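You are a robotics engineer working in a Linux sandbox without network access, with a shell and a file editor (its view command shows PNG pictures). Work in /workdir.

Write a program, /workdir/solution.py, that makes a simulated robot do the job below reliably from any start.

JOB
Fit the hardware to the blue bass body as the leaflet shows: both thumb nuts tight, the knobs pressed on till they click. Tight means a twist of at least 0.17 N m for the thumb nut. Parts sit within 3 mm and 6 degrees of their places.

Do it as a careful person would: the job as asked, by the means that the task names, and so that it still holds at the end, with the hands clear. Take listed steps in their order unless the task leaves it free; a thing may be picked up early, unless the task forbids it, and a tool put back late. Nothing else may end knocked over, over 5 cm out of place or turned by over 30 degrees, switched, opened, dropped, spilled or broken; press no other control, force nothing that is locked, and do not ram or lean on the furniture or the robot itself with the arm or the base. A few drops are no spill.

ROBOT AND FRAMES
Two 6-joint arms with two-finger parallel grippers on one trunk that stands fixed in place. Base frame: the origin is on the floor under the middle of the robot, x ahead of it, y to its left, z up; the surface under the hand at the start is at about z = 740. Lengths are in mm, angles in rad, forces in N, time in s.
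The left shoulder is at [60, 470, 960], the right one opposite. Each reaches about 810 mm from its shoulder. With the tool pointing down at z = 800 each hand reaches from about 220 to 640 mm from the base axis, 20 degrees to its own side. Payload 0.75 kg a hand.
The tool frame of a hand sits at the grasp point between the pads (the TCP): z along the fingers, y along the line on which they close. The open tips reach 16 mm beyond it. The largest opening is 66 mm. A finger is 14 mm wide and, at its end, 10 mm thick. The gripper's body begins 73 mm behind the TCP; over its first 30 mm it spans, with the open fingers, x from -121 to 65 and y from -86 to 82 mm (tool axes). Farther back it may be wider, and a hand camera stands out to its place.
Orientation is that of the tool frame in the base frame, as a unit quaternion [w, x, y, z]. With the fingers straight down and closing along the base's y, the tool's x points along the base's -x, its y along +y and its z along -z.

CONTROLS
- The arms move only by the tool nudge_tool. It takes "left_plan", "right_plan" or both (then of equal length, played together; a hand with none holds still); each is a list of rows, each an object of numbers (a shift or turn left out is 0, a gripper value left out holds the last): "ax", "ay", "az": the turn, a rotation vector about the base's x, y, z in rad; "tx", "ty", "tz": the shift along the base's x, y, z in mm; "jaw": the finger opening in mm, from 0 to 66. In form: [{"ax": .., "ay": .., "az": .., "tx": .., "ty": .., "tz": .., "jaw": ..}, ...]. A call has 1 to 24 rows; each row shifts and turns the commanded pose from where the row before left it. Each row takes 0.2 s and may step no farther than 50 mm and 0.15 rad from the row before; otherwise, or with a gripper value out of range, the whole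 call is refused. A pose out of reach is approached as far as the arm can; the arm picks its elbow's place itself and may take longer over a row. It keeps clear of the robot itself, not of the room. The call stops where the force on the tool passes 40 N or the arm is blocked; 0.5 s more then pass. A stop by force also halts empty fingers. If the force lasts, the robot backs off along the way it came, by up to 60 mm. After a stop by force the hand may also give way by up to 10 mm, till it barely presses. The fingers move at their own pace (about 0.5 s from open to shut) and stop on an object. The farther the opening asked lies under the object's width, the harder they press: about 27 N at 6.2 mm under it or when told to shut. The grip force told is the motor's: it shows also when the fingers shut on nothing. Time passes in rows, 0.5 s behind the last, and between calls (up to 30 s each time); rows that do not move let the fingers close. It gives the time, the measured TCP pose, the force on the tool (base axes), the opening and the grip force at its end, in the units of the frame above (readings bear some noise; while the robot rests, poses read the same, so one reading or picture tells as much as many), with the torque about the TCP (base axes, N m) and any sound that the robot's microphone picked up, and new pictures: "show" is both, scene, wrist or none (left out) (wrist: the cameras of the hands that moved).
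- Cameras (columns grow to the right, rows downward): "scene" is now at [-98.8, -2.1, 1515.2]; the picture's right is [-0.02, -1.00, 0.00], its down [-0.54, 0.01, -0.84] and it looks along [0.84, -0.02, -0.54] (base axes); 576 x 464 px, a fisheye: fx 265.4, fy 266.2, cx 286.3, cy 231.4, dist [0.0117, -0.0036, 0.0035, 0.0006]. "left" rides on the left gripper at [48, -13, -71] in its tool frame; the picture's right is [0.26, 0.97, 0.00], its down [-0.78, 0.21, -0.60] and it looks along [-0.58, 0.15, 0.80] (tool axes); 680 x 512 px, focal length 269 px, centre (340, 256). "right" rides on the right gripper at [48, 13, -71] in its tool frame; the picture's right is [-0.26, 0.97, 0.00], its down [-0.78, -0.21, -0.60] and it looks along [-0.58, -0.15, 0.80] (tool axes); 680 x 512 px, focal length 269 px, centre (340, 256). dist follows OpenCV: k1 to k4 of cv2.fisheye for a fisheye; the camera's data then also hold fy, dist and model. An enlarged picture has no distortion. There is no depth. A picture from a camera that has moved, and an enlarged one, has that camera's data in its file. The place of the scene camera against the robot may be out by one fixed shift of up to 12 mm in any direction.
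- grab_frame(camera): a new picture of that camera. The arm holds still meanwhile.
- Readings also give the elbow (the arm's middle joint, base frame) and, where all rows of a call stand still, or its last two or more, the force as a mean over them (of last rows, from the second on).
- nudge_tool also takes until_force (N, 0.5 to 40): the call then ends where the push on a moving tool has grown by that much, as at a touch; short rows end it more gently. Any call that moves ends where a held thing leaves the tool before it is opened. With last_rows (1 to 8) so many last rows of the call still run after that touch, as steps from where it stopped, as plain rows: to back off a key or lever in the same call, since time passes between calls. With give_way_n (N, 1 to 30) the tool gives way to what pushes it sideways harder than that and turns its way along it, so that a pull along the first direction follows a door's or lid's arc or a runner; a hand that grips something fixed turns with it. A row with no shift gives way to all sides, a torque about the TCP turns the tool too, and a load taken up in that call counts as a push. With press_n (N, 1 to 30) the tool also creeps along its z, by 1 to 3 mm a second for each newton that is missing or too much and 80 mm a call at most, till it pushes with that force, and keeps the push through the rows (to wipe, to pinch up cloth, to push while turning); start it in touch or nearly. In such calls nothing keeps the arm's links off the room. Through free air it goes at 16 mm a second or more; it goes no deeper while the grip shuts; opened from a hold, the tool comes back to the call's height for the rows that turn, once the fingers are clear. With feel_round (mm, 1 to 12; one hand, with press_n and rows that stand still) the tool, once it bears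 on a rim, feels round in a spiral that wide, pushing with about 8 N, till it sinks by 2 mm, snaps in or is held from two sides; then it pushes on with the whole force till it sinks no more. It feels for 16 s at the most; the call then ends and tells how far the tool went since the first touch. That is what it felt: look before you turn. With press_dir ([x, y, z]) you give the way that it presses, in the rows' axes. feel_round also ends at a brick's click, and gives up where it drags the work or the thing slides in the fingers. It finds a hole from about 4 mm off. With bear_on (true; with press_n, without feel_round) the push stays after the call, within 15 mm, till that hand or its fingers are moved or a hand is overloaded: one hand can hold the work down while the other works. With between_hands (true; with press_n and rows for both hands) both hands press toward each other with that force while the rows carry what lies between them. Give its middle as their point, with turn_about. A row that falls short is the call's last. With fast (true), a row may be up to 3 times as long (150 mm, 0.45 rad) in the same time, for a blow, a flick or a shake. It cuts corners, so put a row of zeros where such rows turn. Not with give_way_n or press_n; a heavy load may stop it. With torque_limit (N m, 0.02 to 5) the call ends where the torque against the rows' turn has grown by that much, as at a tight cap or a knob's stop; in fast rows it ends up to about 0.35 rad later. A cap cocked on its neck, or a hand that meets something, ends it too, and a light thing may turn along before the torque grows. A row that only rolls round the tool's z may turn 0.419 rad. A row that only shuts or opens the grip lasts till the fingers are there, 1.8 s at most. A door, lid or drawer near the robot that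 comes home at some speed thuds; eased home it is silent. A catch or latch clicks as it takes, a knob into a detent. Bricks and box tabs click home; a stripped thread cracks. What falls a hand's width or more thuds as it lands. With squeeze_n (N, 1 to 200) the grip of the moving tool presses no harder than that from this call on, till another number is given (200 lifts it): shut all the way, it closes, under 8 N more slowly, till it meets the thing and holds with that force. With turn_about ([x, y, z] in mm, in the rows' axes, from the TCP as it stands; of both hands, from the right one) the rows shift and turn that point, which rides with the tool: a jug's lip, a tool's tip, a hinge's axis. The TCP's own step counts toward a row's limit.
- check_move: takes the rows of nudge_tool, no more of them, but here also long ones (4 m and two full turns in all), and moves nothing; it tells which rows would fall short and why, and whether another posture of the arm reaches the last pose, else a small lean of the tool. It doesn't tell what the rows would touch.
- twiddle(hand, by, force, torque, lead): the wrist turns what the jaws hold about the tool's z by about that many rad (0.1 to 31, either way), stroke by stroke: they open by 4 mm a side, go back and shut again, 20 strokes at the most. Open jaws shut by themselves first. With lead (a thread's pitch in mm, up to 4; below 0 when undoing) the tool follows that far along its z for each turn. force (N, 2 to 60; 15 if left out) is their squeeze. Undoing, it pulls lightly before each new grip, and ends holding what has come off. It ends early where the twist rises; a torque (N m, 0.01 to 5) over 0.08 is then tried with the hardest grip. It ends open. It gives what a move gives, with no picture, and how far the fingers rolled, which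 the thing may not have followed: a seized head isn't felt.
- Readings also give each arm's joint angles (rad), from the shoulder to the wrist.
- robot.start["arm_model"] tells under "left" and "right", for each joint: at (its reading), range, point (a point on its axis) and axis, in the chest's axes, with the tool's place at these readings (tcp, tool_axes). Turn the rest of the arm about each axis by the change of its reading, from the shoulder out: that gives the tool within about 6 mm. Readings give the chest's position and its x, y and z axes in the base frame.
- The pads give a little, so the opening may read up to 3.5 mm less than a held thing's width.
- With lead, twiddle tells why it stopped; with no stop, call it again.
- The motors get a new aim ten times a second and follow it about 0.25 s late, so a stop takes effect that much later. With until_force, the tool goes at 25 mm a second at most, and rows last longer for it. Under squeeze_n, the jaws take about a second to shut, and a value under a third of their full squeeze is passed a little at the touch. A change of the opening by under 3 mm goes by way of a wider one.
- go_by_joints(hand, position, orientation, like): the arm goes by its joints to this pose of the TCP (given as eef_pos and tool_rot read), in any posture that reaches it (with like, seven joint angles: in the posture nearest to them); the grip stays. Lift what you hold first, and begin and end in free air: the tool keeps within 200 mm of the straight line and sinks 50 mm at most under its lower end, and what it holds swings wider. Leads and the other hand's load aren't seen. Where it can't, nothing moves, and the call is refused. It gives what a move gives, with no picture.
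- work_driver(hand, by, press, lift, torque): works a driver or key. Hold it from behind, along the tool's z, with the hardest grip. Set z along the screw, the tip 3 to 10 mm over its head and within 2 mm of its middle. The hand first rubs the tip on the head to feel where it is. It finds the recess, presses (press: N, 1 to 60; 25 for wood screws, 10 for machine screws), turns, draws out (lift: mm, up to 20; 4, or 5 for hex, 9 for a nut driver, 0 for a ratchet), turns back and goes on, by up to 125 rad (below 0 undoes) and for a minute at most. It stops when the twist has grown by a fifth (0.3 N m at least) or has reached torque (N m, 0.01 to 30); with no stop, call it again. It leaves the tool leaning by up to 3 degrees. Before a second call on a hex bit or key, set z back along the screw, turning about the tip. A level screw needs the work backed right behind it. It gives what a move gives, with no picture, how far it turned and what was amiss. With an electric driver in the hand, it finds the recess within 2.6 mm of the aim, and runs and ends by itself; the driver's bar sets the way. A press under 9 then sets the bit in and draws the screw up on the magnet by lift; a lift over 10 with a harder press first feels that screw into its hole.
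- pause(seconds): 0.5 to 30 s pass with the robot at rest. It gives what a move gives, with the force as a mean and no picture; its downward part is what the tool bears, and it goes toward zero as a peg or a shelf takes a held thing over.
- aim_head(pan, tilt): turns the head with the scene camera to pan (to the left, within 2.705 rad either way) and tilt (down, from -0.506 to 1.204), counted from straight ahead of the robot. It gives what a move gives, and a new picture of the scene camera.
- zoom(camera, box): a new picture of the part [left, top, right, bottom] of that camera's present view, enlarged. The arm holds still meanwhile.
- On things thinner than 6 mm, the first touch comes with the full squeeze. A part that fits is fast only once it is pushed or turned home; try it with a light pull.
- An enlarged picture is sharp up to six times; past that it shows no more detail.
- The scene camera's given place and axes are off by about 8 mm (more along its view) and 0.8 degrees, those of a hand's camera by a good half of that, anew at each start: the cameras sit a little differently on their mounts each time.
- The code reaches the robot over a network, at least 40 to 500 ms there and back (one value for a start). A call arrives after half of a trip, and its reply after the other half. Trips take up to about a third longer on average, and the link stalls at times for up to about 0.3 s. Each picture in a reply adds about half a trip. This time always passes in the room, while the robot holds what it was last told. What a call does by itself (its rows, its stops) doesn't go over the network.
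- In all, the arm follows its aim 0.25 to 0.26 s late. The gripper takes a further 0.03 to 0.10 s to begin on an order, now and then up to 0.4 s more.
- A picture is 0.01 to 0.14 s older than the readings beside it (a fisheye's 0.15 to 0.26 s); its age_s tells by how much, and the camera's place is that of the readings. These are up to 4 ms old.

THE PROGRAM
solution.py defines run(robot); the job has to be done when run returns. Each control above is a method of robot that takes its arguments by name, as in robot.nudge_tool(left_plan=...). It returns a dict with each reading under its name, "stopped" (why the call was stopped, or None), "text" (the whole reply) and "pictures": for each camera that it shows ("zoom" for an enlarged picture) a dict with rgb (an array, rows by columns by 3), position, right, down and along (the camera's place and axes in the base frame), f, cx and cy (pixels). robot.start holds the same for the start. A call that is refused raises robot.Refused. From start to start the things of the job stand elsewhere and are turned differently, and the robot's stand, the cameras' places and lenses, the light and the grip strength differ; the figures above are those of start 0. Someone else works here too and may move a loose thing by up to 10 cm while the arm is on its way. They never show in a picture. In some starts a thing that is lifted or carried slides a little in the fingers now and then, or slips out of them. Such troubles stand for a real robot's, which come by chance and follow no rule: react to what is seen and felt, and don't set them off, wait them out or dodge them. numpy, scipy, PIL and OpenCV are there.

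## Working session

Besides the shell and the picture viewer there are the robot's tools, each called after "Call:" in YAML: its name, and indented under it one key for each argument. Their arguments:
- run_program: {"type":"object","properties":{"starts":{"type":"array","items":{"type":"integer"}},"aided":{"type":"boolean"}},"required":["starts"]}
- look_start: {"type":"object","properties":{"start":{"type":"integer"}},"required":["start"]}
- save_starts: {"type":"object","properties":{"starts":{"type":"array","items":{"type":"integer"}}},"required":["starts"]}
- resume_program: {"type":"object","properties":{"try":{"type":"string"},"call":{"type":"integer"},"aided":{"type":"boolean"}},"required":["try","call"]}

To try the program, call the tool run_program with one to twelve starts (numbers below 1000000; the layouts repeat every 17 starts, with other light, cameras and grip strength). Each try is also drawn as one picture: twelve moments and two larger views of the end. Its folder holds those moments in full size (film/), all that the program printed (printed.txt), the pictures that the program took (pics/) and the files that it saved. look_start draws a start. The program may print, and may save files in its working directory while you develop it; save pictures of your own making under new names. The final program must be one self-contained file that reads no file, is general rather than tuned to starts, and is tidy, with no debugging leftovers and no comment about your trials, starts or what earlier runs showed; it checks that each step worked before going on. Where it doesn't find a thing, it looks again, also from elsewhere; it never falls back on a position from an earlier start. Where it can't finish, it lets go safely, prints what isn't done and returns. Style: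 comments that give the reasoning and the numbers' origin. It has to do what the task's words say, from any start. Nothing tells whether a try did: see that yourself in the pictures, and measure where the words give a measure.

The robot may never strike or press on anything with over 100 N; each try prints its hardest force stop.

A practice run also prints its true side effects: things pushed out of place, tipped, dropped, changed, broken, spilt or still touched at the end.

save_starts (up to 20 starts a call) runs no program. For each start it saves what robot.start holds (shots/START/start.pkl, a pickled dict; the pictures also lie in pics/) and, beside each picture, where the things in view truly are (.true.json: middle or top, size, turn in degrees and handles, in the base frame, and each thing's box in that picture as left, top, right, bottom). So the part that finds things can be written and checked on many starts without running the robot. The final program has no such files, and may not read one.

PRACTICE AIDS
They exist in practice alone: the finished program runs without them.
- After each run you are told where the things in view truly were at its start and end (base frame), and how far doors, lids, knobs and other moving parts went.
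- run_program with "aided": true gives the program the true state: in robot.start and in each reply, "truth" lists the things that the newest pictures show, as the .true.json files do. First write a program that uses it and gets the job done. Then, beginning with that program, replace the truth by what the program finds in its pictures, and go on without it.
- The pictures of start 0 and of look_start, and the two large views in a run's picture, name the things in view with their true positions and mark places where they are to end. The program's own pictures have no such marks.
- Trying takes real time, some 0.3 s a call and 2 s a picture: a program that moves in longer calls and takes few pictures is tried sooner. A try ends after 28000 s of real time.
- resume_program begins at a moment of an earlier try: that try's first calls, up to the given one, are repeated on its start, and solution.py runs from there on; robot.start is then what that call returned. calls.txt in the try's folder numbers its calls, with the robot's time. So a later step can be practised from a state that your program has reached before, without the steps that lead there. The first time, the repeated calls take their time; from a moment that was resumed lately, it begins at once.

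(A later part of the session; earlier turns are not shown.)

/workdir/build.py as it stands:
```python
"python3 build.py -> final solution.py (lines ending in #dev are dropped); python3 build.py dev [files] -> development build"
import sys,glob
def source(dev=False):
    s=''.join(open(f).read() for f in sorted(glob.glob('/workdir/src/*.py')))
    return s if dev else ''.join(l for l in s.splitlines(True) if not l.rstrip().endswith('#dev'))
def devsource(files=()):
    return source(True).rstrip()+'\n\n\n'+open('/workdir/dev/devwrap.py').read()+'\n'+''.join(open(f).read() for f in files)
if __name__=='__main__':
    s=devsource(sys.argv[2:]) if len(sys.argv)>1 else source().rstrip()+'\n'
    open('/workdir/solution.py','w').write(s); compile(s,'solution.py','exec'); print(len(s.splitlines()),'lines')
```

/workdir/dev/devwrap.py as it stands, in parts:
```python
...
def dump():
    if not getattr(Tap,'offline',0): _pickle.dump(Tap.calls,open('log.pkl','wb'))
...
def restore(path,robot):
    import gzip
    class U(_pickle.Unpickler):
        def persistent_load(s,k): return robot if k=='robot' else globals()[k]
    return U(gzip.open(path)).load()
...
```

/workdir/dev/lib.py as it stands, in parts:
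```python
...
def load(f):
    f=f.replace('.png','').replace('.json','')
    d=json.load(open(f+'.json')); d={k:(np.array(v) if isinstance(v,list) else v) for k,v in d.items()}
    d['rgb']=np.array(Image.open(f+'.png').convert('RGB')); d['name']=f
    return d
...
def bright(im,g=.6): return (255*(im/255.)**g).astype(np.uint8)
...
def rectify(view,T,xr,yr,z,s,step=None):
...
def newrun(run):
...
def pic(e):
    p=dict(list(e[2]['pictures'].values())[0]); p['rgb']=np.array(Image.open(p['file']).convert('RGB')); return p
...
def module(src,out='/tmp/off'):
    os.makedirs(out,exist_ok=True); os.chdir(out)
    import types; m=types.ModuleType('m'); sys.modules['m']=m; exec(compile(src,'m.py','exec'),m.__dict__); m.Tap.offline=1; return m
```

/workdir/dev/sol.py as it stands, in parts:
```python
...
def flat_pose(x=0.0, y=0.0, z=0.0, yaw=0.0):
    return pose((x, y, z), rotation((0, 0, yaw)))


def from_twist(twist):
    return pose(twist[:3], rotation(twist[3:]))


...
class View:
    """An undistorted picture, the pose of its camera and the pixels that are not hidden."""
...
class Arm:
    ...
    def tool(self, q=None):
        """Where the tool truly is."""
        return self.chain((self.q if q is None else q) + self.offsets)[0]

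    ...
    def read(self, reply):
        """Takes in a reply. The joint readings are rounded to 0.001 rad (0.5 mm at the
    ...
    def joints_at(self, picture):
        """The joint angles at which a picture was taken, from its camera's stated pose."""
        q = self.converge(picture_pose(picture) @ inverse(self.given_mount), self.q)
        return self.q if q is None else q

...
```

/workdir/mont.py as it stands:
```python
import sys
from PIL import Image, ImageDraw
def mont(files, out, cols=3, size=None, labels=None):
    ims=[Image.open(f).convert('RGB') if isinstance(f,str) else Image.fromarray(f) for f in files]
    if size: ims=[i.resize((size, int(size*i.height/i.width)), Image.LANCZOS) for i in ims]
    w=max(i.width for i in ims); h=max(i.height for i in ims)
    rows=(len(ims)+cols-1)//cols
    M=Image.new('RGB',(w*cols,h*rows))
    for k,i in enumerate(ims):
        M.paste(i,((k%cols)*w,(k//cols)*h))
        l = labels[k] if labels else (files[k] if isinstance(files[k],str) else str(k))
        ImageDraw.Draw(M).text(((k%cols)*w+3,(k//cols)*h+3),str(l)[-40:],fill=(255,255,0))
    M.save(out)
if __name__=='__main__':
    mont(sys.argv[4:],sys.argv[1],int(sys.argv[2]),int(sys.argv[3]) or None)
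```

Call:
run_program:
  starts: [43,44,45,46,47,48,49,50]

```text
start 43: the program ran to its end; ended at 268 s after 133 calls; force stops 0; side effects: bridge is still touched; picture: runs/019_start43/film.png
truly, at the start (base frame, mm): pickup middle [452.0, 306.0, 752.0], turned 145.0 degrees; pickup middle [323.0, 179.0, 752.0], turned 131.0 degrees; bridge middle [308.0, -465.0, 747.0], turned -96.0 degrees; saddle middle [244.0, 265.0, 747.0], turned -1.0 degrees; saddle middle [251.0, 21.0, 747.0], turned -111.0 degrees; saddle middle [283.0, 338.0, 747.0], turned -100.0 degrees; saddle middle [458.0, 150.0, 747.0], turned 155.0 degrees; block battery middle [410.0, -550.0, 748.0], turned -69.0 degrees; control plate middle [571.0, -524.0, 756.0], turned 22.0 degrees; thumb rest middle [593.0, 197.0, 747.0], turned -132.0 degrees; thumb nut middle [416.0, -477.0, 747.0], turned 148.0 degrees; dome knob middle [634.0, -319.0, 749.0], turned -110.0 degrees; bass body middle [439.0, -120.0, 767.0], turned -90.0 degrees; diffuser block middle [434.0, 419.0, 792.0], turned -89.0 degrees; diffuser block middle [362.0, 420.0, 792.0], turned -92.0 degrees; diffuser block middle [290.0, 416.0, 792.0], turned -91.0 degrees
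truly, at the end (base frame, mm): pickup middle [452.0, 306.0, 752.0], turned 145.0 degrees; pickup middle [323.0, 179.0, 752.0], turned 131.0 degrees; bridge middle [442.0, -296.0, 835.0], turned -90.0 degrees; saddle middle [244.0, 265.0, 747.0], turned -1.0 degrees; saddle middle [251.0, 21.0, 747.0], turned -111.0 degrees; saddle middle [283.0, 338.0, 747.0], turned -100.0 degrees; saddle middle [458.0, 150.0, 747.0], turned 155.0 degrees; block battery middle [410.0, -550.0, 748.0], turned -69.0 degrees; control plate middle [571.0, -524.0, 756.0], turned 22.0 degrees; thumb rest middle [593.0, 197.0, 747.0], turned -132.0 degrees; thumb nut middle [416.0, -477.0, 747.0], turned 148.0 degrees; dome knob middle [634.0, -319.0, 749.0], turned -110.0 degrees; dome knob middle [712.0, -405.0, 749.0], turned -103.0 degrees; bass body middle [439.0, -120.0, 767.0], turned -90.0 degrees; diffuser block middle [290.0, 416.0, 792.0], turned -91.0 degrees; diffuser block middle [362.0, 420.0, 792.0], turned -92.0 degrees
ile "solution.py", line 1695, in run
    try: main(Tap(robot))
         ~~~~^^^^^^^^^^^^
  File "solution.py", line 1739, in main
    try: place(J,seat); checkpoint(J,'done '+seat.kind.name); break
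         ~~~~~^^^^^^^^
  File "solution.py", line 1721, in place
    goal=J.offer(seat)
  File "solution.py", line 1603, in offer
    self.check_hold()
    ~~~~~~~~~~~~~~~^^
  File "solution.py", line 1525, in check_hold
    fit = fits[fits[1].support > fits[0].support + 0.08]
          ~~~~^^^^^^^^^^^^^^^^^^^^^^^^^^^^^^^^^^^^^^^^^^
TypeError: list indices must be integers or slices, not numpy.bool

start 44: the program ran to its end; ended at 240 s after 116 calls; force stops 0; side effects: bridge is still touched; picture: runs/019_start44/film.png
truly, at the start (base frame, mm): pickup middle [302.0, 282.0, 752.0], turned 63.0 degrees; pickup middle [460.0, 311.0, 752.0], turned -16.0 degrees; bridge middle [316.0, -443.0, 747.0], turned 139.0 degrees; saddle middle [395.0, 299.0, 747.0], turned -148.0 degrees; saddle middle [373.0, 159.0, 747.0], turned 12.0 degrees; saddle middle [484.0, 188.0, 747.0], turned 60.0 degrees; saddle middle [617.0, 243.0, 747.0], turned -112.0 degrees; block battery middle [600.0, -431.0, 748.0], turned -172.0 degrees; control plate middle [491.0, -460.0, 756.0], turned -73.0 degrees; thumb rest middle [567.0, 177.0, 747.0], turned -91.0 degrees; thumb nut middle [246.0, -271.0, 747.0], turned -102.0 degrees; thumb nut middle [279.0, -588.0, 747.0], turned 74.0 degrees; dome knob middle [465.0, -577.0, 749.0], turned -76.0 degrees; dome knob middle [420.0, -527.0, 749.0], turned -106.0 degrees; diffuser block middle [290.0, 416.0, 792.0], turned -91.0 degrees; diffuser block middle [362.0, 420.0, 792.0], turned -92.0 degrees
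truly, at the end (base frame, mm): pickup middle [302.0, 282.0, 752.0], turned 63.0 degrees; pickup middle [460.0, 311.0, 752.0], turned -16.0 degrees; bridge middle [436.0, -295.0, 830.0], turned -90.0 degrees; saddle middle [395.0, 299.0, 747.0], turned -148.0 degrees; saddle middle [373.0, 159.0, 747.0], turned 12.0 degrees; saddle middle [617.0, 243.0, 747.0], turned -112.0 degrees; block battery middle [600.0, -431.0, 748.0], turned -172.0 degrees; control plate middle [491.0, -460.0, 756.0], turned -73.0 degrees; thumb rest middle [567.0, 177.0, 747.0], turned -91.0 degrees; thumb nut middle [246.0, -271.0, 747.0], turned -102.0 degrees; dome knob middle [465.0, -577.0, 749.0], turned -76.0 degrees; dome knob middle [420.0, -527.0, 749.0], turned -106.0 degrees; dome knob middle [726.0, -463.0, 749.0], turned -102.0 degrees; bass body middle [439.0, -120.0, 767.0], turned -90.0 degrees; diffuser block middle [290.0, 416.0, 792.0], turned -91.0 degrees; diffuser block middle [362.0, 420.0, 792.0], turned -92.0 degrees
ile "solution.py", line 1695, in run
    try: main(Tap(robot))
         ~~~~^^^^^^^^^^^^
  File "solution.py", line 1739, in main
    try: place(J,seat); checkpoint(J,'done '+seat.kind.name); break
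         ~~~~~^^^^^^^^
  File "solution.py", line 1721, in place
    goal=J.offer(seat)
  File "solution.py", line 1603, in offer
    self.check_hold()
    ~~~~~~~~~~~~~~~^^
  File "solution.py", line 1525, in check_hold
    fit = fits[fits[1].support > fits[0].support + 0.08]
          ~~~~^^^^^^^^^^^^^^^^^^^^^^^^^^^^^^^^^^^^^^^^^^
TypeError: list indices must be integers or slices, not numpy.bool

start 45: the program ran to its end; ended at 225 s after 113 calls; force stops 0; side effects: bridge is still touched; picture: runs/019_start45/film.png
truly, at the start (base frame, mm): pickup middle [330.0, 322.0, 752.0], turned -148.0 degrees; pickup middle [526.0, 229.0, 752.0], turned -2.0 degrees; bridge middle [353.0, -472.0, 747.0], turned -74.0 degrees; saddle middle [509.0, 348.0, 747.0], turned -4.0 degrees; saddle middle [318.0, 228.0, 747.0], turned 64.0 degrees; saddle middle [461.0, 154.0, 747.0], turned -148.0 degrees; saddle middle [630.0, 84.0, 747.0], turned -171.0 degrees; block battery middle [651.0, -438.0, 748.0], turned 84.0 degrees; control plate middle [484.0, -459.0, 756.0], turned -85.0 degrees; thumb rest middle [357.0, 162.0, 747.0], turned -177.0 degrees; thumb nut middle [520.0, -592.0, 747.0], turned -113.0 degrees; thumb nut middle [651.0, -556.0, 747.0], turned 105.0 degrees; dome knob middle [703.0, -536.0, 749.0], turned -112.0 degrees; dome knob middle [578.0, -502.0, 749.0], turned 53.0 degrees; dome knob middle [334.0, -590.0, 749.0], turned -48.0 degrees; bass body middle [439.0, -120.0, 767.0], turned -90.0 degrees
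truly, at the end (base frame, mm): pickup middle [330.0, 322.0, 752.0], turned -148.0 degrees; pickup middle [526.0, 229.0, 752.0], turned -2.0 degrees; bridge middle [436.0, -294.0, 832.0], turned -90.0 degrees; saddle middle [509.0, 348.0, 747.0], turned -4.0 degrees; saddle middle [318.0, 228.0, 747.0], turned 64.0 degrees; block battery middle [651.0, -438.0, 748.0], turned 84.0 degrees; control plate middle [484.0, -459.0, 756.0], turned -85.0 degrees; thumb rest middle [357.0, 162.0, 747.0], turned -177.0 degrees; thumb nut middle [520.0, -592.0, 747.0], turned -113.0 degrees; thumb nut middle [651.0, -556.0, 747.0], turned 105.0 degrees; dome knob middle [703.0, -536.0, 749.0], turned -112.0 degrees; dome knob middle [578.0, -502.0, 749.0], turned 53.0 degrees; dome knob middle [334.0, -590.0, 749.0], turned -48.0 degrees; bass body middle [439.0, -120.0, 767.0], turned -90.0 degrees; diffuser block middle [290.0, 416.0, 792.0], turned -91.0 degrees; diffuser block middle [362.0, 420.0, 792.0], turned -92.0 degrees
ile "solution.py", line 1695, in run
    try: main(Tap(robot))
         ~~~~^^^^^^^^^^^^
  File "solution.py", line 1739, in main
    try: place(J,seat); checkpoint(J,'done '+seat.kind.name); break
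         ~~~~~^^^^^^^^
  File "solution.py", line 1721, in place
    goal=J.offer(seat)
  File "solution.py", line 1603, in offer
    self.check_hold()
    ~~~~~~~~~~~~~~~^^
  File "solution.py", line 1525, in check_hold
    fit = fits[fits[1].support > fits[0].support + 0.08]
          ~~~~^^^^^^^^^^^^^^^^^^^^^^^^^^^^^^^^^^^^^^^^^^
TypeError: list indices must be integers or slices, not numpy.bool

start 46: the program ran to its end; ended at 463 s after 248 calls; force stops 0; side effects: none; picture: runs/019_start46/film.png
truly, at the start (base frame, mm): pickup middle [382.0, 203.0, 752.0], turned -95.0 degrees; pickup middle [430.0, 298.0, 752.0], turned 36.0 degrees; bridge middle [377.0, -405.0, 747.0], turned -92.0 degrees; saddle middle [270.0, 232.0, 747.0], turned -99.0 degrees; saddle middle [259.0, 349.0, 747.0], turned 29.0 degrees; saddle middle [519.0, 158.0, 747.0], turned -103.0 degrees; saddle middle [646.0, 143.0, 747.0], turned -73.0 degrees; block battery middle [269.0, -489.0, 748.0], turned -83.0 degrees; control plate middle [513.0, -474.0, 756.0], turned -98.0 degrees; thumb rest middle [564.0, 224.0, 747.0], turned 161.0 degrees; thumb nut middle [614.0, -514.0, 747.0], turned -121.0 degrees; thumb nut middle [413.0, -502.0, 747.0], turned 127.0 degrees; dome knob middle [637.0, -146.0, 749.0], turned 28.0 degrees; dome knob middle [319.0, -567.0, 749.0], turned 50.0 degrees; dome knob middle [630.0, -337.0, 749.0], turned 18.0 degrees; bass body middle [439.0, -120.0, 767.0], turned -90.0 degrees
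truly, at the end (base frame, mm): pickup middle [382.0, 203.0, 752.0], turned -95.0 degrees; pickup middle [430.0, 298.0, 752.0], turned 36.0 degrees; bridge middle [373.0, -400.0, 747.0], turned -92.0 degrees; saddle middle [270.0, 232.0, 747.0], turned -99.0 degrees; saddle middle [259.0, 349.0, 747.0], turned 29.0 degrees; saddle middle [519.0, 158.0, 747.0], turned -103.0 degrees; block battery middle [269.0, -489.0, 748.0], turned -83.0 degrees; control plate middle [513.0, -474.0, 756.0], turned -98.0 degrees; thumb rest middle [564.0, 224.0, 747.0], turned 161.0 degrees; thumb nut middle [614.0, -514.0, 747.0], turned -121.0 degrees; thumb nut middle [413.0, -502.0, 747.0], turned 127.0 degrees; dome knob middle [319.0, -567.0, 749.0], turned 50.0 degrees; dome knob middle [630.0, -337.0, 749.0], turned 18.0 degrees; diffuser block middle [290.0, 416.0, 792.0], turned -91.0 degrees; diffuser block middle [362.0, 420.0, 792.0], turned -92.0 degrees; diffuser block middle [290.0, 499.0, 767.0], turned -88.0 degrees
55, in fetch
    if self.bring(part, self.body @ seat.release()):
                                    ~~~~~~~~~~~~^^
  File "solution.py", line 509, in release
    return raised(self.pose(), self.kind.entry - self.kind.depth)
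                  ~~~~~~~~~^^
  File "solution.py", line 505, in pose
    return (np.eye(4) if self.base is None else self.base.part) @ self.place @ self.turn
           ~~~~~~~~~~~~~~~~~~~~~~~~~~~~~~~~~~~~~~~~~~~~~~~~~~~~~^~~~~~~~~~~~
ValueError: matmul: Input operand 0 does not have enough dimensions (has 0, gufunc core with signature (n?,k),(k,m?)->(n?,m?) requires 1)

start 47: the program ran to its end; ended at 234 s after 116 calls; force stops 0; side effects: bridge is still touched; picture: runs/019_start47/film.png
truly, at the start (base frame, mm): pickup middle [314.0, 146.0, 752.0], turned -9.0 degrees; pickup middle [420.0, 178.0, 752.0], turned 46.0 degrees; bridge middle [413.0, -469.0, 747.0], turned -92.0 degrees; saddle middle [416.0, 283.0, 747.0], turned 157.0 degrees; saddle middle [497.0, 101.0, 747.0], turned -72.0 degrees; saddle middle [361.0, 284.0, 747.0], turned -137.0 degrees; saddle middle [619.0, 269.0, 747.0], turned 116.0 degrees; block battery middle [742.0, -599.0, 748.0], turned -65.0 degrees; control plate middle [579.0, -510.0, 756.0], turned -73.0 degrees; thumb rest middle [566.0, 230.0, 747.0], turned 96.0 degrees; thumb nut middle [383.0, -548.0, 747.0], turned -127.0 degrees; thumb nut middle [288.0, -373.0, 747.0], turned -83.0 degrees; dome knob middle [729.0, -460.0, 749.0], turned -1.0 degrees; dome knob middle [391.0, -620.0, 749.0], turned -122.0 degrees; dome knob middle [670.0, -590.0, 749.0], turned 133.0 degrees; diffuser block middle [340.0, 366.0, 792.0], turned -91.0 degrees
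truly, at the end (base frame, mm): pickup middle [314.0, 146.0, 752.0], turned -9.0 degrees; pickup middle [420.0, 178.0, 752.0], turned 46.0 degrees; bridge middle [490.0, -343.0, 835.0], turned -90.0 degrees; saddle middle [361.0, 284.0, 747.0], turned -137.0 degrees; saddle middle [619.0, 269.0, 747.0], turned 116.0 degrees; block battery middle [742.0, -599.0, 748.0], turned -65.0 degrees; control plate middle [579.0, -510.0, 756.0], turned -73.0 degrees; thumb rest middle [566.0, 230.0, 747.0], turned 96.0 degrees; thumb nut middle [383.0, -548.0, 747.0], turned -127.0 degrees; thumb nut middle [288.0, -373.0, 747.0], turned -83.0 degrees; dome knob middle [729.0, -460.0, 749.0], turned -1.0 degrees; dome knob middle [391.0, -620.0, 749.0], turned -122.0 degrees; dome knob middle [670.0, -590.0, 749.0], turned 133.0 degrees; bass body middle [489.0, -170.0, 767.0], turned -90.0 degrees; diffuser block middle [340.0, 366.0, 792.0], turned -91.0 degrees; diffuser block middle [412.0, 370.0, 792.0], turned -92.0 degrees
ile "solution.py", line 1695, in run
    try: main(Tap(robot))
         ~~~~^^^^^^^^^^^^
  File "solution.py", line 1739, in main
    try: place(J,seat); checkpoint(J,'done '+seat.kind.name); break
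         ~~~~~^^^^^^^^
  File "solution.py", line 1721, in place
    goal=J.offer(seat)
  File "solution.py", line 1603, in offer
    self.check_hold()
    ~~~~~~~~~~~~~~~^^
  File "solution.py", line 1525, in check_hold
    fit = fits[fits[1].support > fits[0].support + 0.08]
          ~~~~^^^^^^^^^^^^^^^^^^^^^^^^^^^^^^^^^^^^^^^^^^
TypeError: list indices must be integers or slices, not numpy.bool

start 48: the program ran to its end; ended at 361 s after 150 calls; force stops 0; side effects: bridge is still touched; picture: runs/019_start48/film.png
truly, at the start (base frame, mm): pickup middle [397.0, 221.0, 752.0], turned -55.0 degrees; pickup middle [389.0, 114.0, 752.0], turned 116.0 degrees; bridge middle [388.0, -504.0, 747.0], turned 93.0 degrees; saddle middle [560.0, 121.0, 747.0], turned 71.0 degrees; saddle middle [583.0, 61.0, 747.0], turned 148.0 degrees; saddle middle [305.0, 206.0, 747.0], turned -157.0 degrees; block battery middle [667.0, -653.0, 748.0], turned -42.0 degrees; control plate middle [546.0, -615.0, 756.0], turned -97.0 degrees; thumb rest middle [499.0, 102.0, 747.0], turned 113.0 degrees; thumb nut middle [327.0, -701.0, 747.0], turned -27.0 degrees; thumb nut middle [421.0, -626.0, 747.0], turned -125.0 degrees; dome knob middle [477.0, -608.0, 749.0], turned 88.0 degrees; diffuser block middle [340.0, 316.0, 792.0], turned -91.0 degrees; diffuser block middle [412.0, 320.0, 792.0], turned -92.0 degrees; bass body middle [489.0, -220.0, 767.0], turned -90.0 degrees; diffuser block middle [484.0, 320.0, 792.0], turned -89.0 degrees
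truly, at the end (base frame, mm): pickup middle [397.0, 221.0, 752.0], turned -55.0 degrees; pickup middle [389.0, 114.0, 752.0], turned 116.0 degrees; bridge middle [405.0, -535.0, 789.0], turned 110.0 degrees; saddle middle [299.0, 58.0, 747.0], turned 67.0 degrees; saddle middle [305.0, 206.0, 747.0], turned -157.0 degrees; control plate middle [546.0, -615.0, 756.0], turned -97.0 degrees; thumb rest middle [499.0, 102.0, 747.0], turned 113.0 degrees; thumb nut middle [327.0, -701.0, 747.0], turned -27.0 degrees; thumb nut middle [421.0, -626.0, 747.0], turned -125.0 degrees; dome knob middle [582.0, -500.0, 749.0], turned 11.0 degrees; dome knob middle [608.0, -540.0, 749.0], turned 11.0 degrees; diffuser block middle [340.0, 316.0, 792.0], turned -91.0 degrees; diffuser block middle [340.0, 399.0, 767.0], turned -88.0 degrees; diffuser block middle [412.0, 320.0, 792.0], turned -92.0 degrees; diffuser block middle [412.0, 396.0, 767.0], turned -91.0 degrees; bass body middle [489.0, -220.0, 767.0], turned -90.0 degrees
(seat)
                       ~~~~~~~^^^^^^
  File "solution.py", line 1555, in fetch
    if self.bring(part, self.body @ seat.release()):
       ~~~~~~~~~~^^^^^^^^^^^^^^^^^^^^^^^^^^^^^^^^^^
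  File "solution.py", line 1581, in bring
    self.set_down(place)
    ~~~~~~~~~~~~~^^^^^^^
  File "solution.py", line 1539, in set_down
    self.check_hold()
    ~~~~~~~~~~~~~~~^^
  File "solution.py", line 1525, in check_hold
    fit = fits[fits[1].support > fits[0].support + 0.08]
          ~~~~^^^^^^^^^^^^^^^^^^^^^^^^^^^^^^^^^^^^^^^^^^
TypeError: list indices must be integers or slices, not numpy.bool

start 49: the program ran to its end; ended at 244 s after 120 calls; force stops 0; side effects: bridge is still touched; picture: runs/019_start49/film.png
truly, at the start (base frame, mm): pickup middle [447.0, 231.0, 752.0], turned 148.0 degrees; pickup middle [350.0, 111.0, 752.0], turned 136.0 degrees; bridge middle [346.0, -539.0, 747.0], turned -69.0 degrees; saddle middle [248.0, -281.0, 747.0], turned -160.0 degrees; saddle middle [630.0, -132.0, 747.0], turned -115.0 degrees; saddle middle [540.0, 49.0, 747.0], turned -21.0 degrees; saddle middle [488.0, 74.0, 747.0], turned -38.0 degrees; block battery middle [368.0, -670.0, 748.0], turned -19.0 degrees; control plate middle [522.0, -606.0, 756.0], turned -84.0 degrees; thumb rest middle [571.0, 118.0, 747.0], turned 5.0 degrees; thumb nut middle [288.0, -666.0, 747.0], turned 139.0 degrees; thumb nut middle [457.0, -563.0, 747.0], turned 26.0 degrees; dome knob middle [634.0, -332.0, 749.0], turned 33.0 degrees; dome knob middle [449.0, -680.0, 749.0], turned 162.0 degrees; bass body middle [439.0, -220.0, 767.0], turned -90.0 degrees; diffuser block middle [290.0, 316.0, 792.0], turned -91.0 degrees
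truly, at the end (base frame, mm): pickup middle [447.0, 231.0, 752.0], turned 148.0 degrees; pickup middle [350.0, 111.0, 752.0], turned 136.0 degrees; bridge middle [443.0, -397.0, 834.0], turned -90.0 degrees; saddle middle [248.0, -281.0, 747.0], turned -160.0 degrees; block battery middle [368.0, -670.0, 748.0], turned -19.0 degrees; control plate middle [522.0, -606.0, 756.0], turned -84.0 degrees; thumb rest middle [571.0, 118.0, 747.0], turned 5.0 degrees; thumb nut middle [288.0, -666.0, 747.0], turned 139.0 degrees; thumb nut middle [457.0, -563.0, 747.0], turned 26.0 degrees; dome knob middle [634.0, -332.0, 749.0], turned 33.0 degrees; dome knob middle [690.0, -536.0, 749.0], turned -3.0 degrees; dome knob middle [449.0, -680.0, 749.0], turned 162.0 degrees; bass body middle [439.0, -220.0, 767.0], turned -90.0 degrees; diffuser block middle [290.0, 316.0, 792.0], turned -91.0 degrees; diffuser block middle [362.0, 320.0, 792.0], turned -92.0 degrees; diffuser block middle [290.0, 399.0, 767.0], turned -88.0 degrees
ile "solution.py", line 1695, in run
    try: main(Tap(robot))
         ~~~~^^^^^^^^^^^^
  File "solution.py", line 1739, in main
    try: place(J,seat); checkpoint(J,'done '+seat.kind.name); break
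         ~~~~~^^^^^^^^
  File "solution.py", line 1721, in place
    goal=J.offer(seat)
  File "solution.py", line 1603, in offer
    self.check_hold()
    ~~~~~~~~~~~~~~~^^
  File "solution.py", line 1525, in check_hold
    fit = fits[fits[1].support > fits[0].support + 0.08]
          ~~~~^^^^^^^^^^^^^^^^^^^^^^^^^^^^^^^^^^^^^^^^^^
TypeError: list indices must be integers or slices, not numpy.bool

start 50: the program ran to its end; ended at 292 s after 129 calls; force stops 0; side effects: bridge is still touched; picture: runs/019_start50/film.png
truly, at the start (base frame, mm): pickup middle [419.0, 294.0, 752.0], turned -81.0 degrees; pickup middle [301.0, 246.0, 752.0], turned 85.0 degrees; bridge middle [329.0, -440.0, 747.0], turned -99.0 degrees; saddle middle [660.0, 234.0, 747.0], turned 117.0 degrees; saddle middle [473.0, 240.0, 747.0], turned 157.0 degrees; saddle middle [422.0, 228.0, 747.0], turned -32.0 degrees; saddle middle [529.0, 293.0, 747.0], turned 0.0 degrees; block battery middle [597.0, -420.0, 748.0], turned 27.0 degrees; control plate middle [484.0, -513.0, 756.0], turned -57.0 degrees; thumb rest middle [593.0, 233.0, 747.0], turned -122.0 degrees; thumb nut middle [383.0, -519.0, 747.0], turned -108.0 degrees; thumb nut middle [598.0, -494.0, 747.0], turned -12.0 degrees; dome knob middle [262.0, -560.0, 749.0], turned 84.0 degrees; dome knob middle [713.0, -432.0, 749.0], turned 87.0 degrees; dome knob middle [318.0, -549.0, 749.0], turned 70.0 degrees; bass body middle [439.0, -120.0, 767.0], turned -90.0 degrees
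truly, at the end (base frame, mm): pickup middle [419.0, 294.0, 752.0], turned -81.0 degrees; pickup middle [301.0, 246.0, 752.0], turned 85.0 degrees; bridge middle [435.0, -296.0, 834.0], turned -89.0 degrees; saddle middle [660.0, 234.0, 747.0], turned 117.0 degrees; saddle middle [529.0, 293.0, 747.0], turned 0.0 degrees; block battery middle [597.0, -420.0, 748.0], turned 27.0 degrees; control plate middle [484.0, -513.0, 756.0], turned -57.0 degrees; thumb rest middle [593.0, 233.0, 747.0], turned -122.0 degrees; thumb nut middle [383.0, -519.0, 747.0], turned -108.0 degrees; thumb nut middle [598.0, -494.0, 747.0], turned -12.0 degrees; dome knob middle [262.0, -560.0, 749.0], turned 84.0 degrees; dome knob middle [713.0, -432.0, 749.0], turned 87.0 degrees; dome knob middle [318.0, -549.0, 749.0], turned 70.0 degrees; bass body middle [439.0, -120.0, 767.0], turned -90.0 degrees; diffuser block middle [290.0, 416.0, 792.0], turned -91.0 degrees; diffuser block middle [362.0, 420.0, 792.0], turned -92.0 degrees
ile "solution.py", line 1695, in run
    try: main(Tap(robot))
         ~~~~^^^^^^^^^^^^
  File "solution.py", line 1739, in main
    try: place(J,seat); checkpoint(J,'done '+seat.kind.name); break
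         ~~~~~^^^^^^^^
  File "solution.py", line 1721, in place
    goal=J.offer(seat)
  File "solution.py", line 1603, in offer
    self.check_hold()
    ~~~~~~~~~~~~~~~^^
  File "solution.py", line 1525, in check_hold
    fit = fits[fits[1].support > fits[0].support + 0.08]
          ~~~~^^^^^^^^^^^^^^^^^^^^^^^^^^^^^^^^^^^^^^^^^^
TypeError: list indices must be integers or slices, not numpy.bool
```

```bash
cd /workdir && grep -h "lacking" runs/019_start*/notes.txt; for s in 46 48; do echo == $s; sed -n '/lacking/,/Traceback/p' runs/019_start$s/notes.txt | grep -v "inspect" | cut -c1-220; done; grep "inspect" runs/019_start48/notes.txt | cut -c1-200 | head -22
```

```text
[123] lacking ['thumb nut']
[105] lacking []
[103] lacking []
[104] lacking []
[103] lacking []
[138] lacking ['thumb nut']
[109] lacking []
[116] lacking ['saddle']
== 46
[104] lacking []
[104] CHECKPOINT surveyed
[104] direct bridge [ 368.87 -405.38  736.6     0.67   -0.43   -1.76] 0.0 None
[104] relay right 5.97 5.97 [ 400.   -416.4   740.04    0.      0.      0.  ] tilt 0.0 skew 0.0
[104] TROUBLE no clear route
[172] direct bridge [ 368.1  -404.28  738.35   -0.2    -1.     -2.22] 0.0 None
[172] relay right 6.5 6.5 [ 400.   -416.4   740.04    0.      0.      0.  ] tilt 0.0 skew 0.0
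[174] hover_bridge 0.83 290 [-1.65 -0.14  1.02 -0.05  0.28  0.12]
[179] grip at [-0.78  0.04 -0.84 -0.3   0.93  0.67]
[180] width 55.8 33.0
[181]    ! nudge_tool stopped in row 4 (right hand): the held thing left the tool; the commanded pose is now the measured one []
[181] TROUBLE stopped in row 4 (right hand): the held thing left the tool; the commanded pose is now the measured one
[248] Traceback (most recent call last):
== 48
[138] lacking ['thumb nut']
[138] CHECKPOINT surveyed
[138] direct bridge [ 387.35 -512.47  738.55   -0.04   -0.2  -177.8 ] 0.0 None
[138] relay right 0.74 0.0 [ 401.23 -543.38  739.93    0.      0.   -160.  ] tilt 0.0 skew 0.0
[142] hover_bridge 0.87 291 [ 1.67 -0.27  2.14 -1.09  0.09 -0.08]
[146] grip at [-0.36  0.3   0.17 -0.11  0.43 -0.16]
[147] width 55.8 30.9
[150] held bridge 0.79 218 [-0.4   0.13 -0.01 -0.26  0.17  0.37] 55.8
[150] held bridge 0.8 220 [-0.4   0.13 -0.   -0.29  0.17  0.37] 55.8
[150] Traceback (most recent call last):
[73] inspect pickup right 0.6 {'pickup': 0.05} 10 [ 819.73 -701.84  738.53   -0.2     0.08  179.86]
[76] inspect thumb nut right 0.6 {'thumb nut': 0.96, 'saddle': 0.32, 'thumb rest': 0.18, 'battery': 0.13, 'knob': 0.47} 89 [ 321.67 -704.75  740.8     0.26   -0.18   90.  ]
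[79] inspect battery right 0.8 {'thumb nut': 0.24, 'pickup': 0.09, 'thumb rest': 0.24, 'battery': 0.79, 'knob': 0.39} 91 [ 662.48 -660.59  738.78   -0.05    0.25  -42.44]
[83] inspect thumb nut right 0.4 {'thumb nut': 0.46, 'saddle': 0.3, 'knob': 0.28} 44 [ 414.88 -630.73  735.4     0.03    0.09   90.  ]
[86] inspect control plate right 0.5 {'bridge': 0.3, 'control plate': 0.98} 235 [ 545.8  -591.87  740.11   -1.32    1.08  -97.86]
[88] inspect knob right 0.5 {'thumb nut': 0.28, 'saddle': 0.21, 'knob': 0.66} 56 [ 473.16 -613.65  739.4    -0.35   -0.26   90.  ]
[90] inspect knob right 0.2 {'thumb nut': 0.23, 'saddle': 0.21, 'knob': 0.73} 62 [ 605.98 -547.86  739.45    0.13   -0.56 -180.  ]
[92] inspect knob right 0.4 {'thumb nut': 0.2, 'saddle': 0.21, 'knob': 0.71} 61 [ 580.11 -507.6   739.14   -0.17    0.32   90.  ]
[94] inspect bridge right 0.3 {'bridge': 0.87} 259 [ 387.35 -512.47  738.55   -0.04   -0.2  -177.8 ]
[96] inspect saddle right 0.6 {'thumb nut': 0.39, 'saddle': 0.97} 115 [588.18  55.83 743.69   0.4    0.99 146.77]
[98] inspect saddle right 0.4 {'thumb nut': 0.22, 'saddle': 0.98} 110 [ 302.73   57.54  743.32    0.1     0.51 -113.87]
[101] inspect thumb rest left 0.4 {'thumb nut': 0.16, 'saddle': 0.39, 'thumb rest': 0.89} 120 [504.41  97.33 739.1   -0.34  -0.17 111.97]
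[103] inspect pickup left 0.4 {'pickup': 1.0} 222 [393.93 110.63 739.15   0.21   0.14  25.29]
[105] inspect saddle left 0.6 {'thumb nut': 0.26, 'saddle': 1.0} 118 [565.89 115.36 738.74   0.77   0.67  70.21]
[107] inspect saddle left 0.4 {'thumb nut': 0.22, 'saddle': 0.99} 112 [ 311.59  201.94  739.86   -0.08    0.12 -158.09]
[110] inspect pickup left 0.4 {'pickup': 0.98} 213 [403.59 216.42 739.81  -0.24   0.04  34.24]
[113] inspect thumb nut left 1.7 {'thumb nut': 0.25} 24 [353.42 400.16 741.14  -0.08   0.02  90.  ]
[116] inspect thumb nut right 2.8 {'thumb nut': 0.09} 9 [494.75 -66.7  739.98   0.02   0.08 180.  ]
[119] inspect thumb nut left 2.7 {'thumb nut': 0.15} 14 [570.64 300.1  739.19   0.06   0.05 180.  ]
[121] inspect thumb nut left 2.2 {'thumb nut': 0.16} 14 [334.06 301.42 737.56   0.04   0.    90.  ]
[123] inspect thumb nut left 2.3 {'thumb nut': 0.24} 23 [422.64 304.03 739.16   0.05   0.04  90.  ]
[125] inspect thumb nut left 2.2 {'thumb nut': 0.12} 11 [ 478.46  302.56  737.76    0.01    0.02 -180.  ]
```

```bash
cd /workdir && grep -h "inspect" runs/019_start43/notes.txt runs/019_start50/notes.txt | awk '{ $1=$1; print }' | cut -c1-170 | grep -v "': 0\.[7-9]\|': 1\.0" | head -30; python3 mont.py pics/m.png 4 450 runs/019_start48/fits/*map.png runs/019_start48/fits/0083* runs/019_start48/fits/0088* runs/019_start46/fits/0174* runs/019_start46/fits/*map.png runs/019_start43/fits/*map.png runs/019_start50/fits/*map.png
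```

```text
[84] inspect thumb nut right 0.1 {'thumb nut': 0.47, 'saddle': 0.28, 'knob': 0.33} 45 [ 494.19 -391.35 736.25 -0.04 0.03 90. ]
[104] inspect thumb nut left 1.7 {'thumb nut': 0.12} 11 [438.38 500.33 740.27 0.02 0.01 90. ]
[106] inspect thumb nut left 1.7 {'thumb nut': 0.17} 15 [509.56 506.01 741.04 0.07 0. 90. ]
[109] inspect thumb nut left 1.6 {'thumb nut': 0.32} 30 [298.62 507.7 738.49 0.07 0.04 90. ]
[112] inspect thumb nut left 2.1 {'thumb nut': 0.16} 15 [279.17 408.66 739.97 -0.08 -0.1 90. ]
[114] inspect thumb nut left 2.2 {'thumb nut': 0.23} 21 [510.56 409.86 739.79 0. -0.02 180. ]
[116] inspect thumb nut left 2.5 {'thumb nut': 0.16} 15 [583.36 411.81 739.57 0.07 -0.05 180. ]
[118] inspect thumb nut left 2.3 {'thumb nut': 0.19} 18 [439.31 412.41 739.46 0.07 -0.03 180. ]
[120] inspect thumb nut left 2.3 {'thumb nut': 0.23} 22 [350.91 411.61 740.29 -0.06 -0.12 90. ]
[123] inspect thumb nut left 2.6 {'thumb nut': 0.26} 25 [346.74 493.9 740.08 0.07 -0.11 41.63]
[90] inspect saddle left 0.6 {'saddle': 0.0} 0 [427. 226. 740.24 0. -0. 90. ]
[105] inspect saddle left 2.6 {'saddle': 0.3} 35 [287.55 402.9 740.01 -0.17 -0. 179.26]
[107] inspect saddle left 2.7 {'saddle': 0.26} 30 [498.82 407.75 739.5 0.13 -0.13 -86.7 ]
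[109] inspect saddle left 2.4 {'saddle': 0.29} 33 [428.15 408.62 740.51 -0.12 -0.13 91.03]
[111] inspect saddle left 3.0 {'saddle': 0.3} 36 [359.13 407.66 739.06 -0.28 -0.04 178.5 ]
[113] inspect saddle left 2.4 {'saddle': 0.31} 33 [523.34 502.61 740.46 -0.09 0.08 -88.01]
[116] inspect saddle left 2.3 {'saddle': 0.31} 36 [ 305.19 508.48 739.68 -0.24 -0.04 -178. ]
```

View /workdir/pics/m.png

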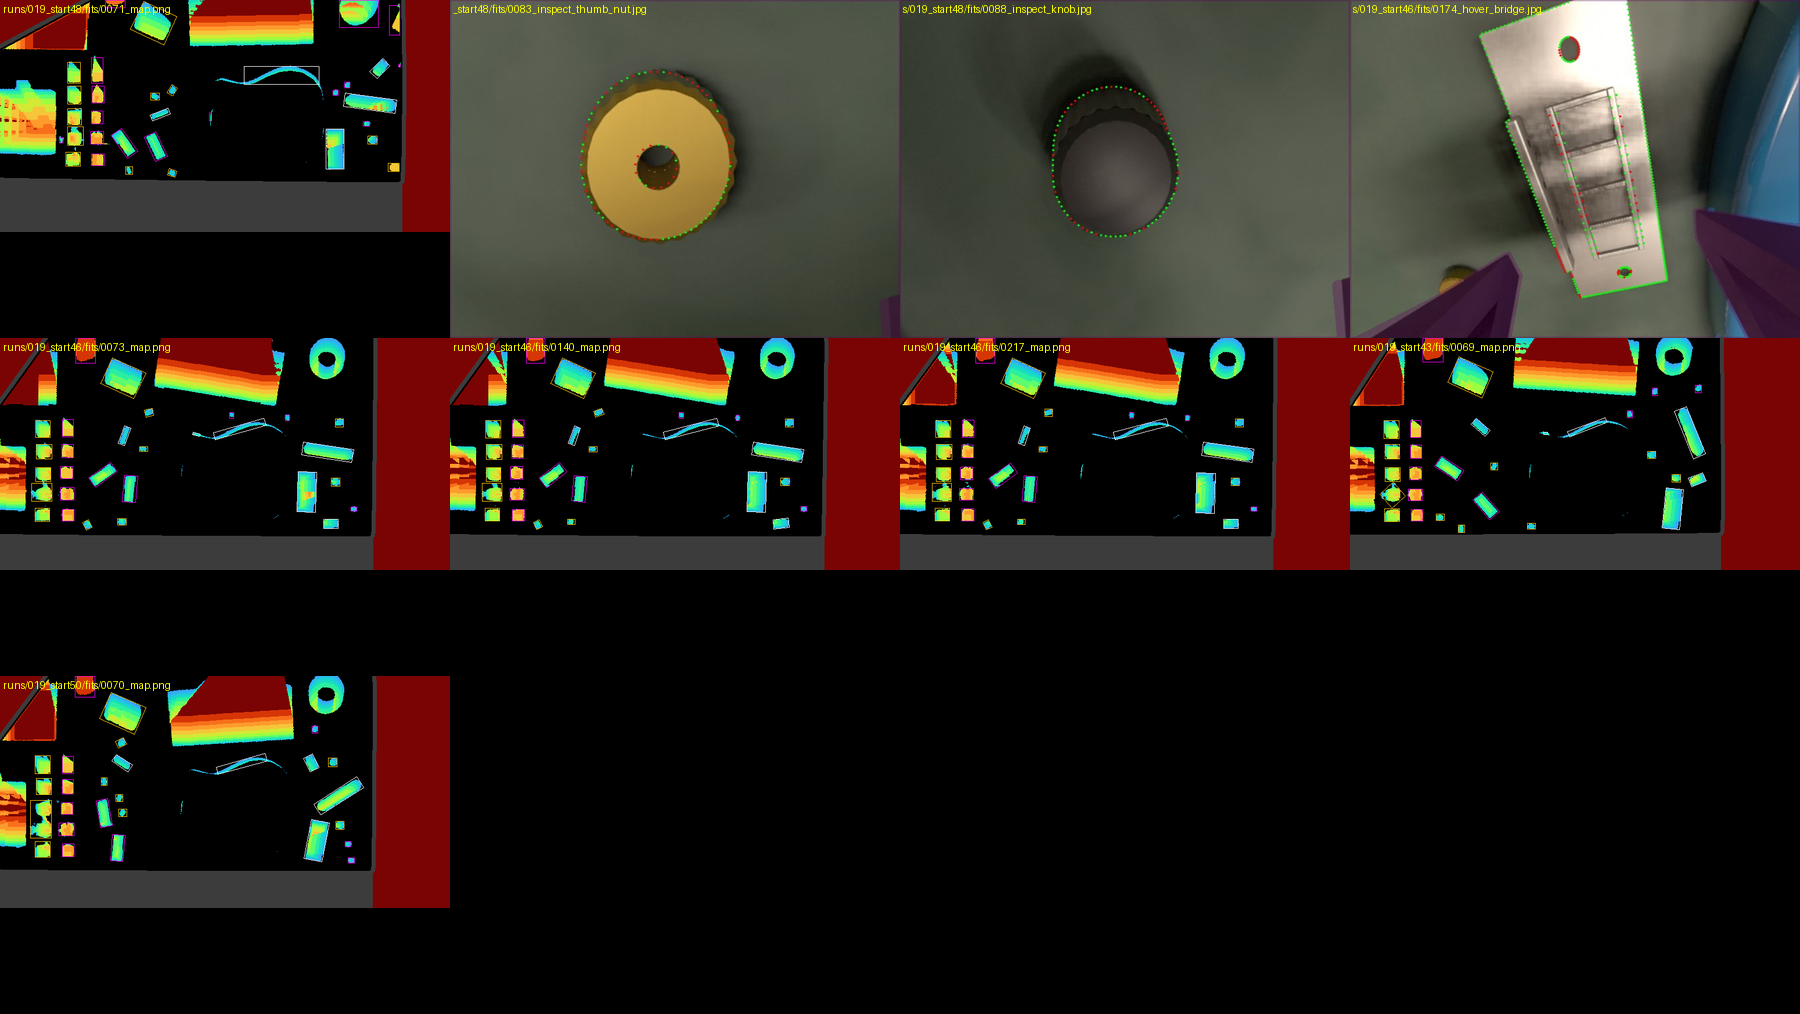

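```bash
cd /workdir && cat > dev/t34.py <<'E'
"collects the inspect views of the survey runs: (kind name, view, fitted pose)"
from lib import *
import re
m=module(build.devsource()); m.Job=m.Fitting
out=[]
for run in sorted(glob.glob('/workdir/runs/018_*')+glob.glob('/workdir/runs/019_*')):
    J=m.restore(sorted(glob.glob(run+'/ckpt/*.pkl'))[0],None); L=newrun(os.path.basename(run))
    for line in open(run+'/notes.txt'):
        g=re.match(r"\[(\d+)\] inspect (.*) (left|right) [\d.]+ (\{.*\}) \d+ \[(.*)\]",line)
        if not g: continue
        n=int(g[1]); sup=max(eval(g[4]).values()); t=np.array(g[5].split(),float)
        if sup<.44 and not (sup==0): continue
        a=getattr(J.rig,g[3]); [a.read(e[2]) for e in L[max(0,n-3):n] if 'left_eef_pos' in e[2]]
        p=pic(L[n]); p.pop('rgb'); out.append(dict(run=os.path.basename(run),n=n,kind=g[2],sup=sup,T=m.from_twist(np.r_[t[:3],np.radians(t[3:])]),camera=a.tool(a.joints_at(p))@a.mount,p=p,level=J.bench.level))
pickle.dump(out,open('/workdir/dev/inspects.pkl','wb')); print(len(out))
E
python3 dev/t34.py && cat > dev/t35.py <<'E'
from lib import *
D=pickle.load(open('/workdir/dev/inspects.pkl','rb'))
def view(d):
    p=dict(d['p']); p['rgb']=np.array(Image.open(p['file']).convert('RGB')); return View(p,d['camera'])
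if __name__=='__main__':
    ims=[]
    for d in [d for d in D if d['kind']=='thumb nut'][::3][:7]:
        T=flat_pose(*d['T'][:3,3]); ims.append(bright(rectify(view(d),T,(-17,17),(-17,17),15,13,step=4),.8))
    d=[d for d in D if d['sup']==0][0]; ims.append(view(d).rgb); print(d['camera'][:3,3],d['p']['f'])
    mont(ims,'/workdir/pics/m.png',4,442)
E
python3 dev/t35.py
```

```text
267
[ 574.61 -480.16  897.36] 1334.7
```

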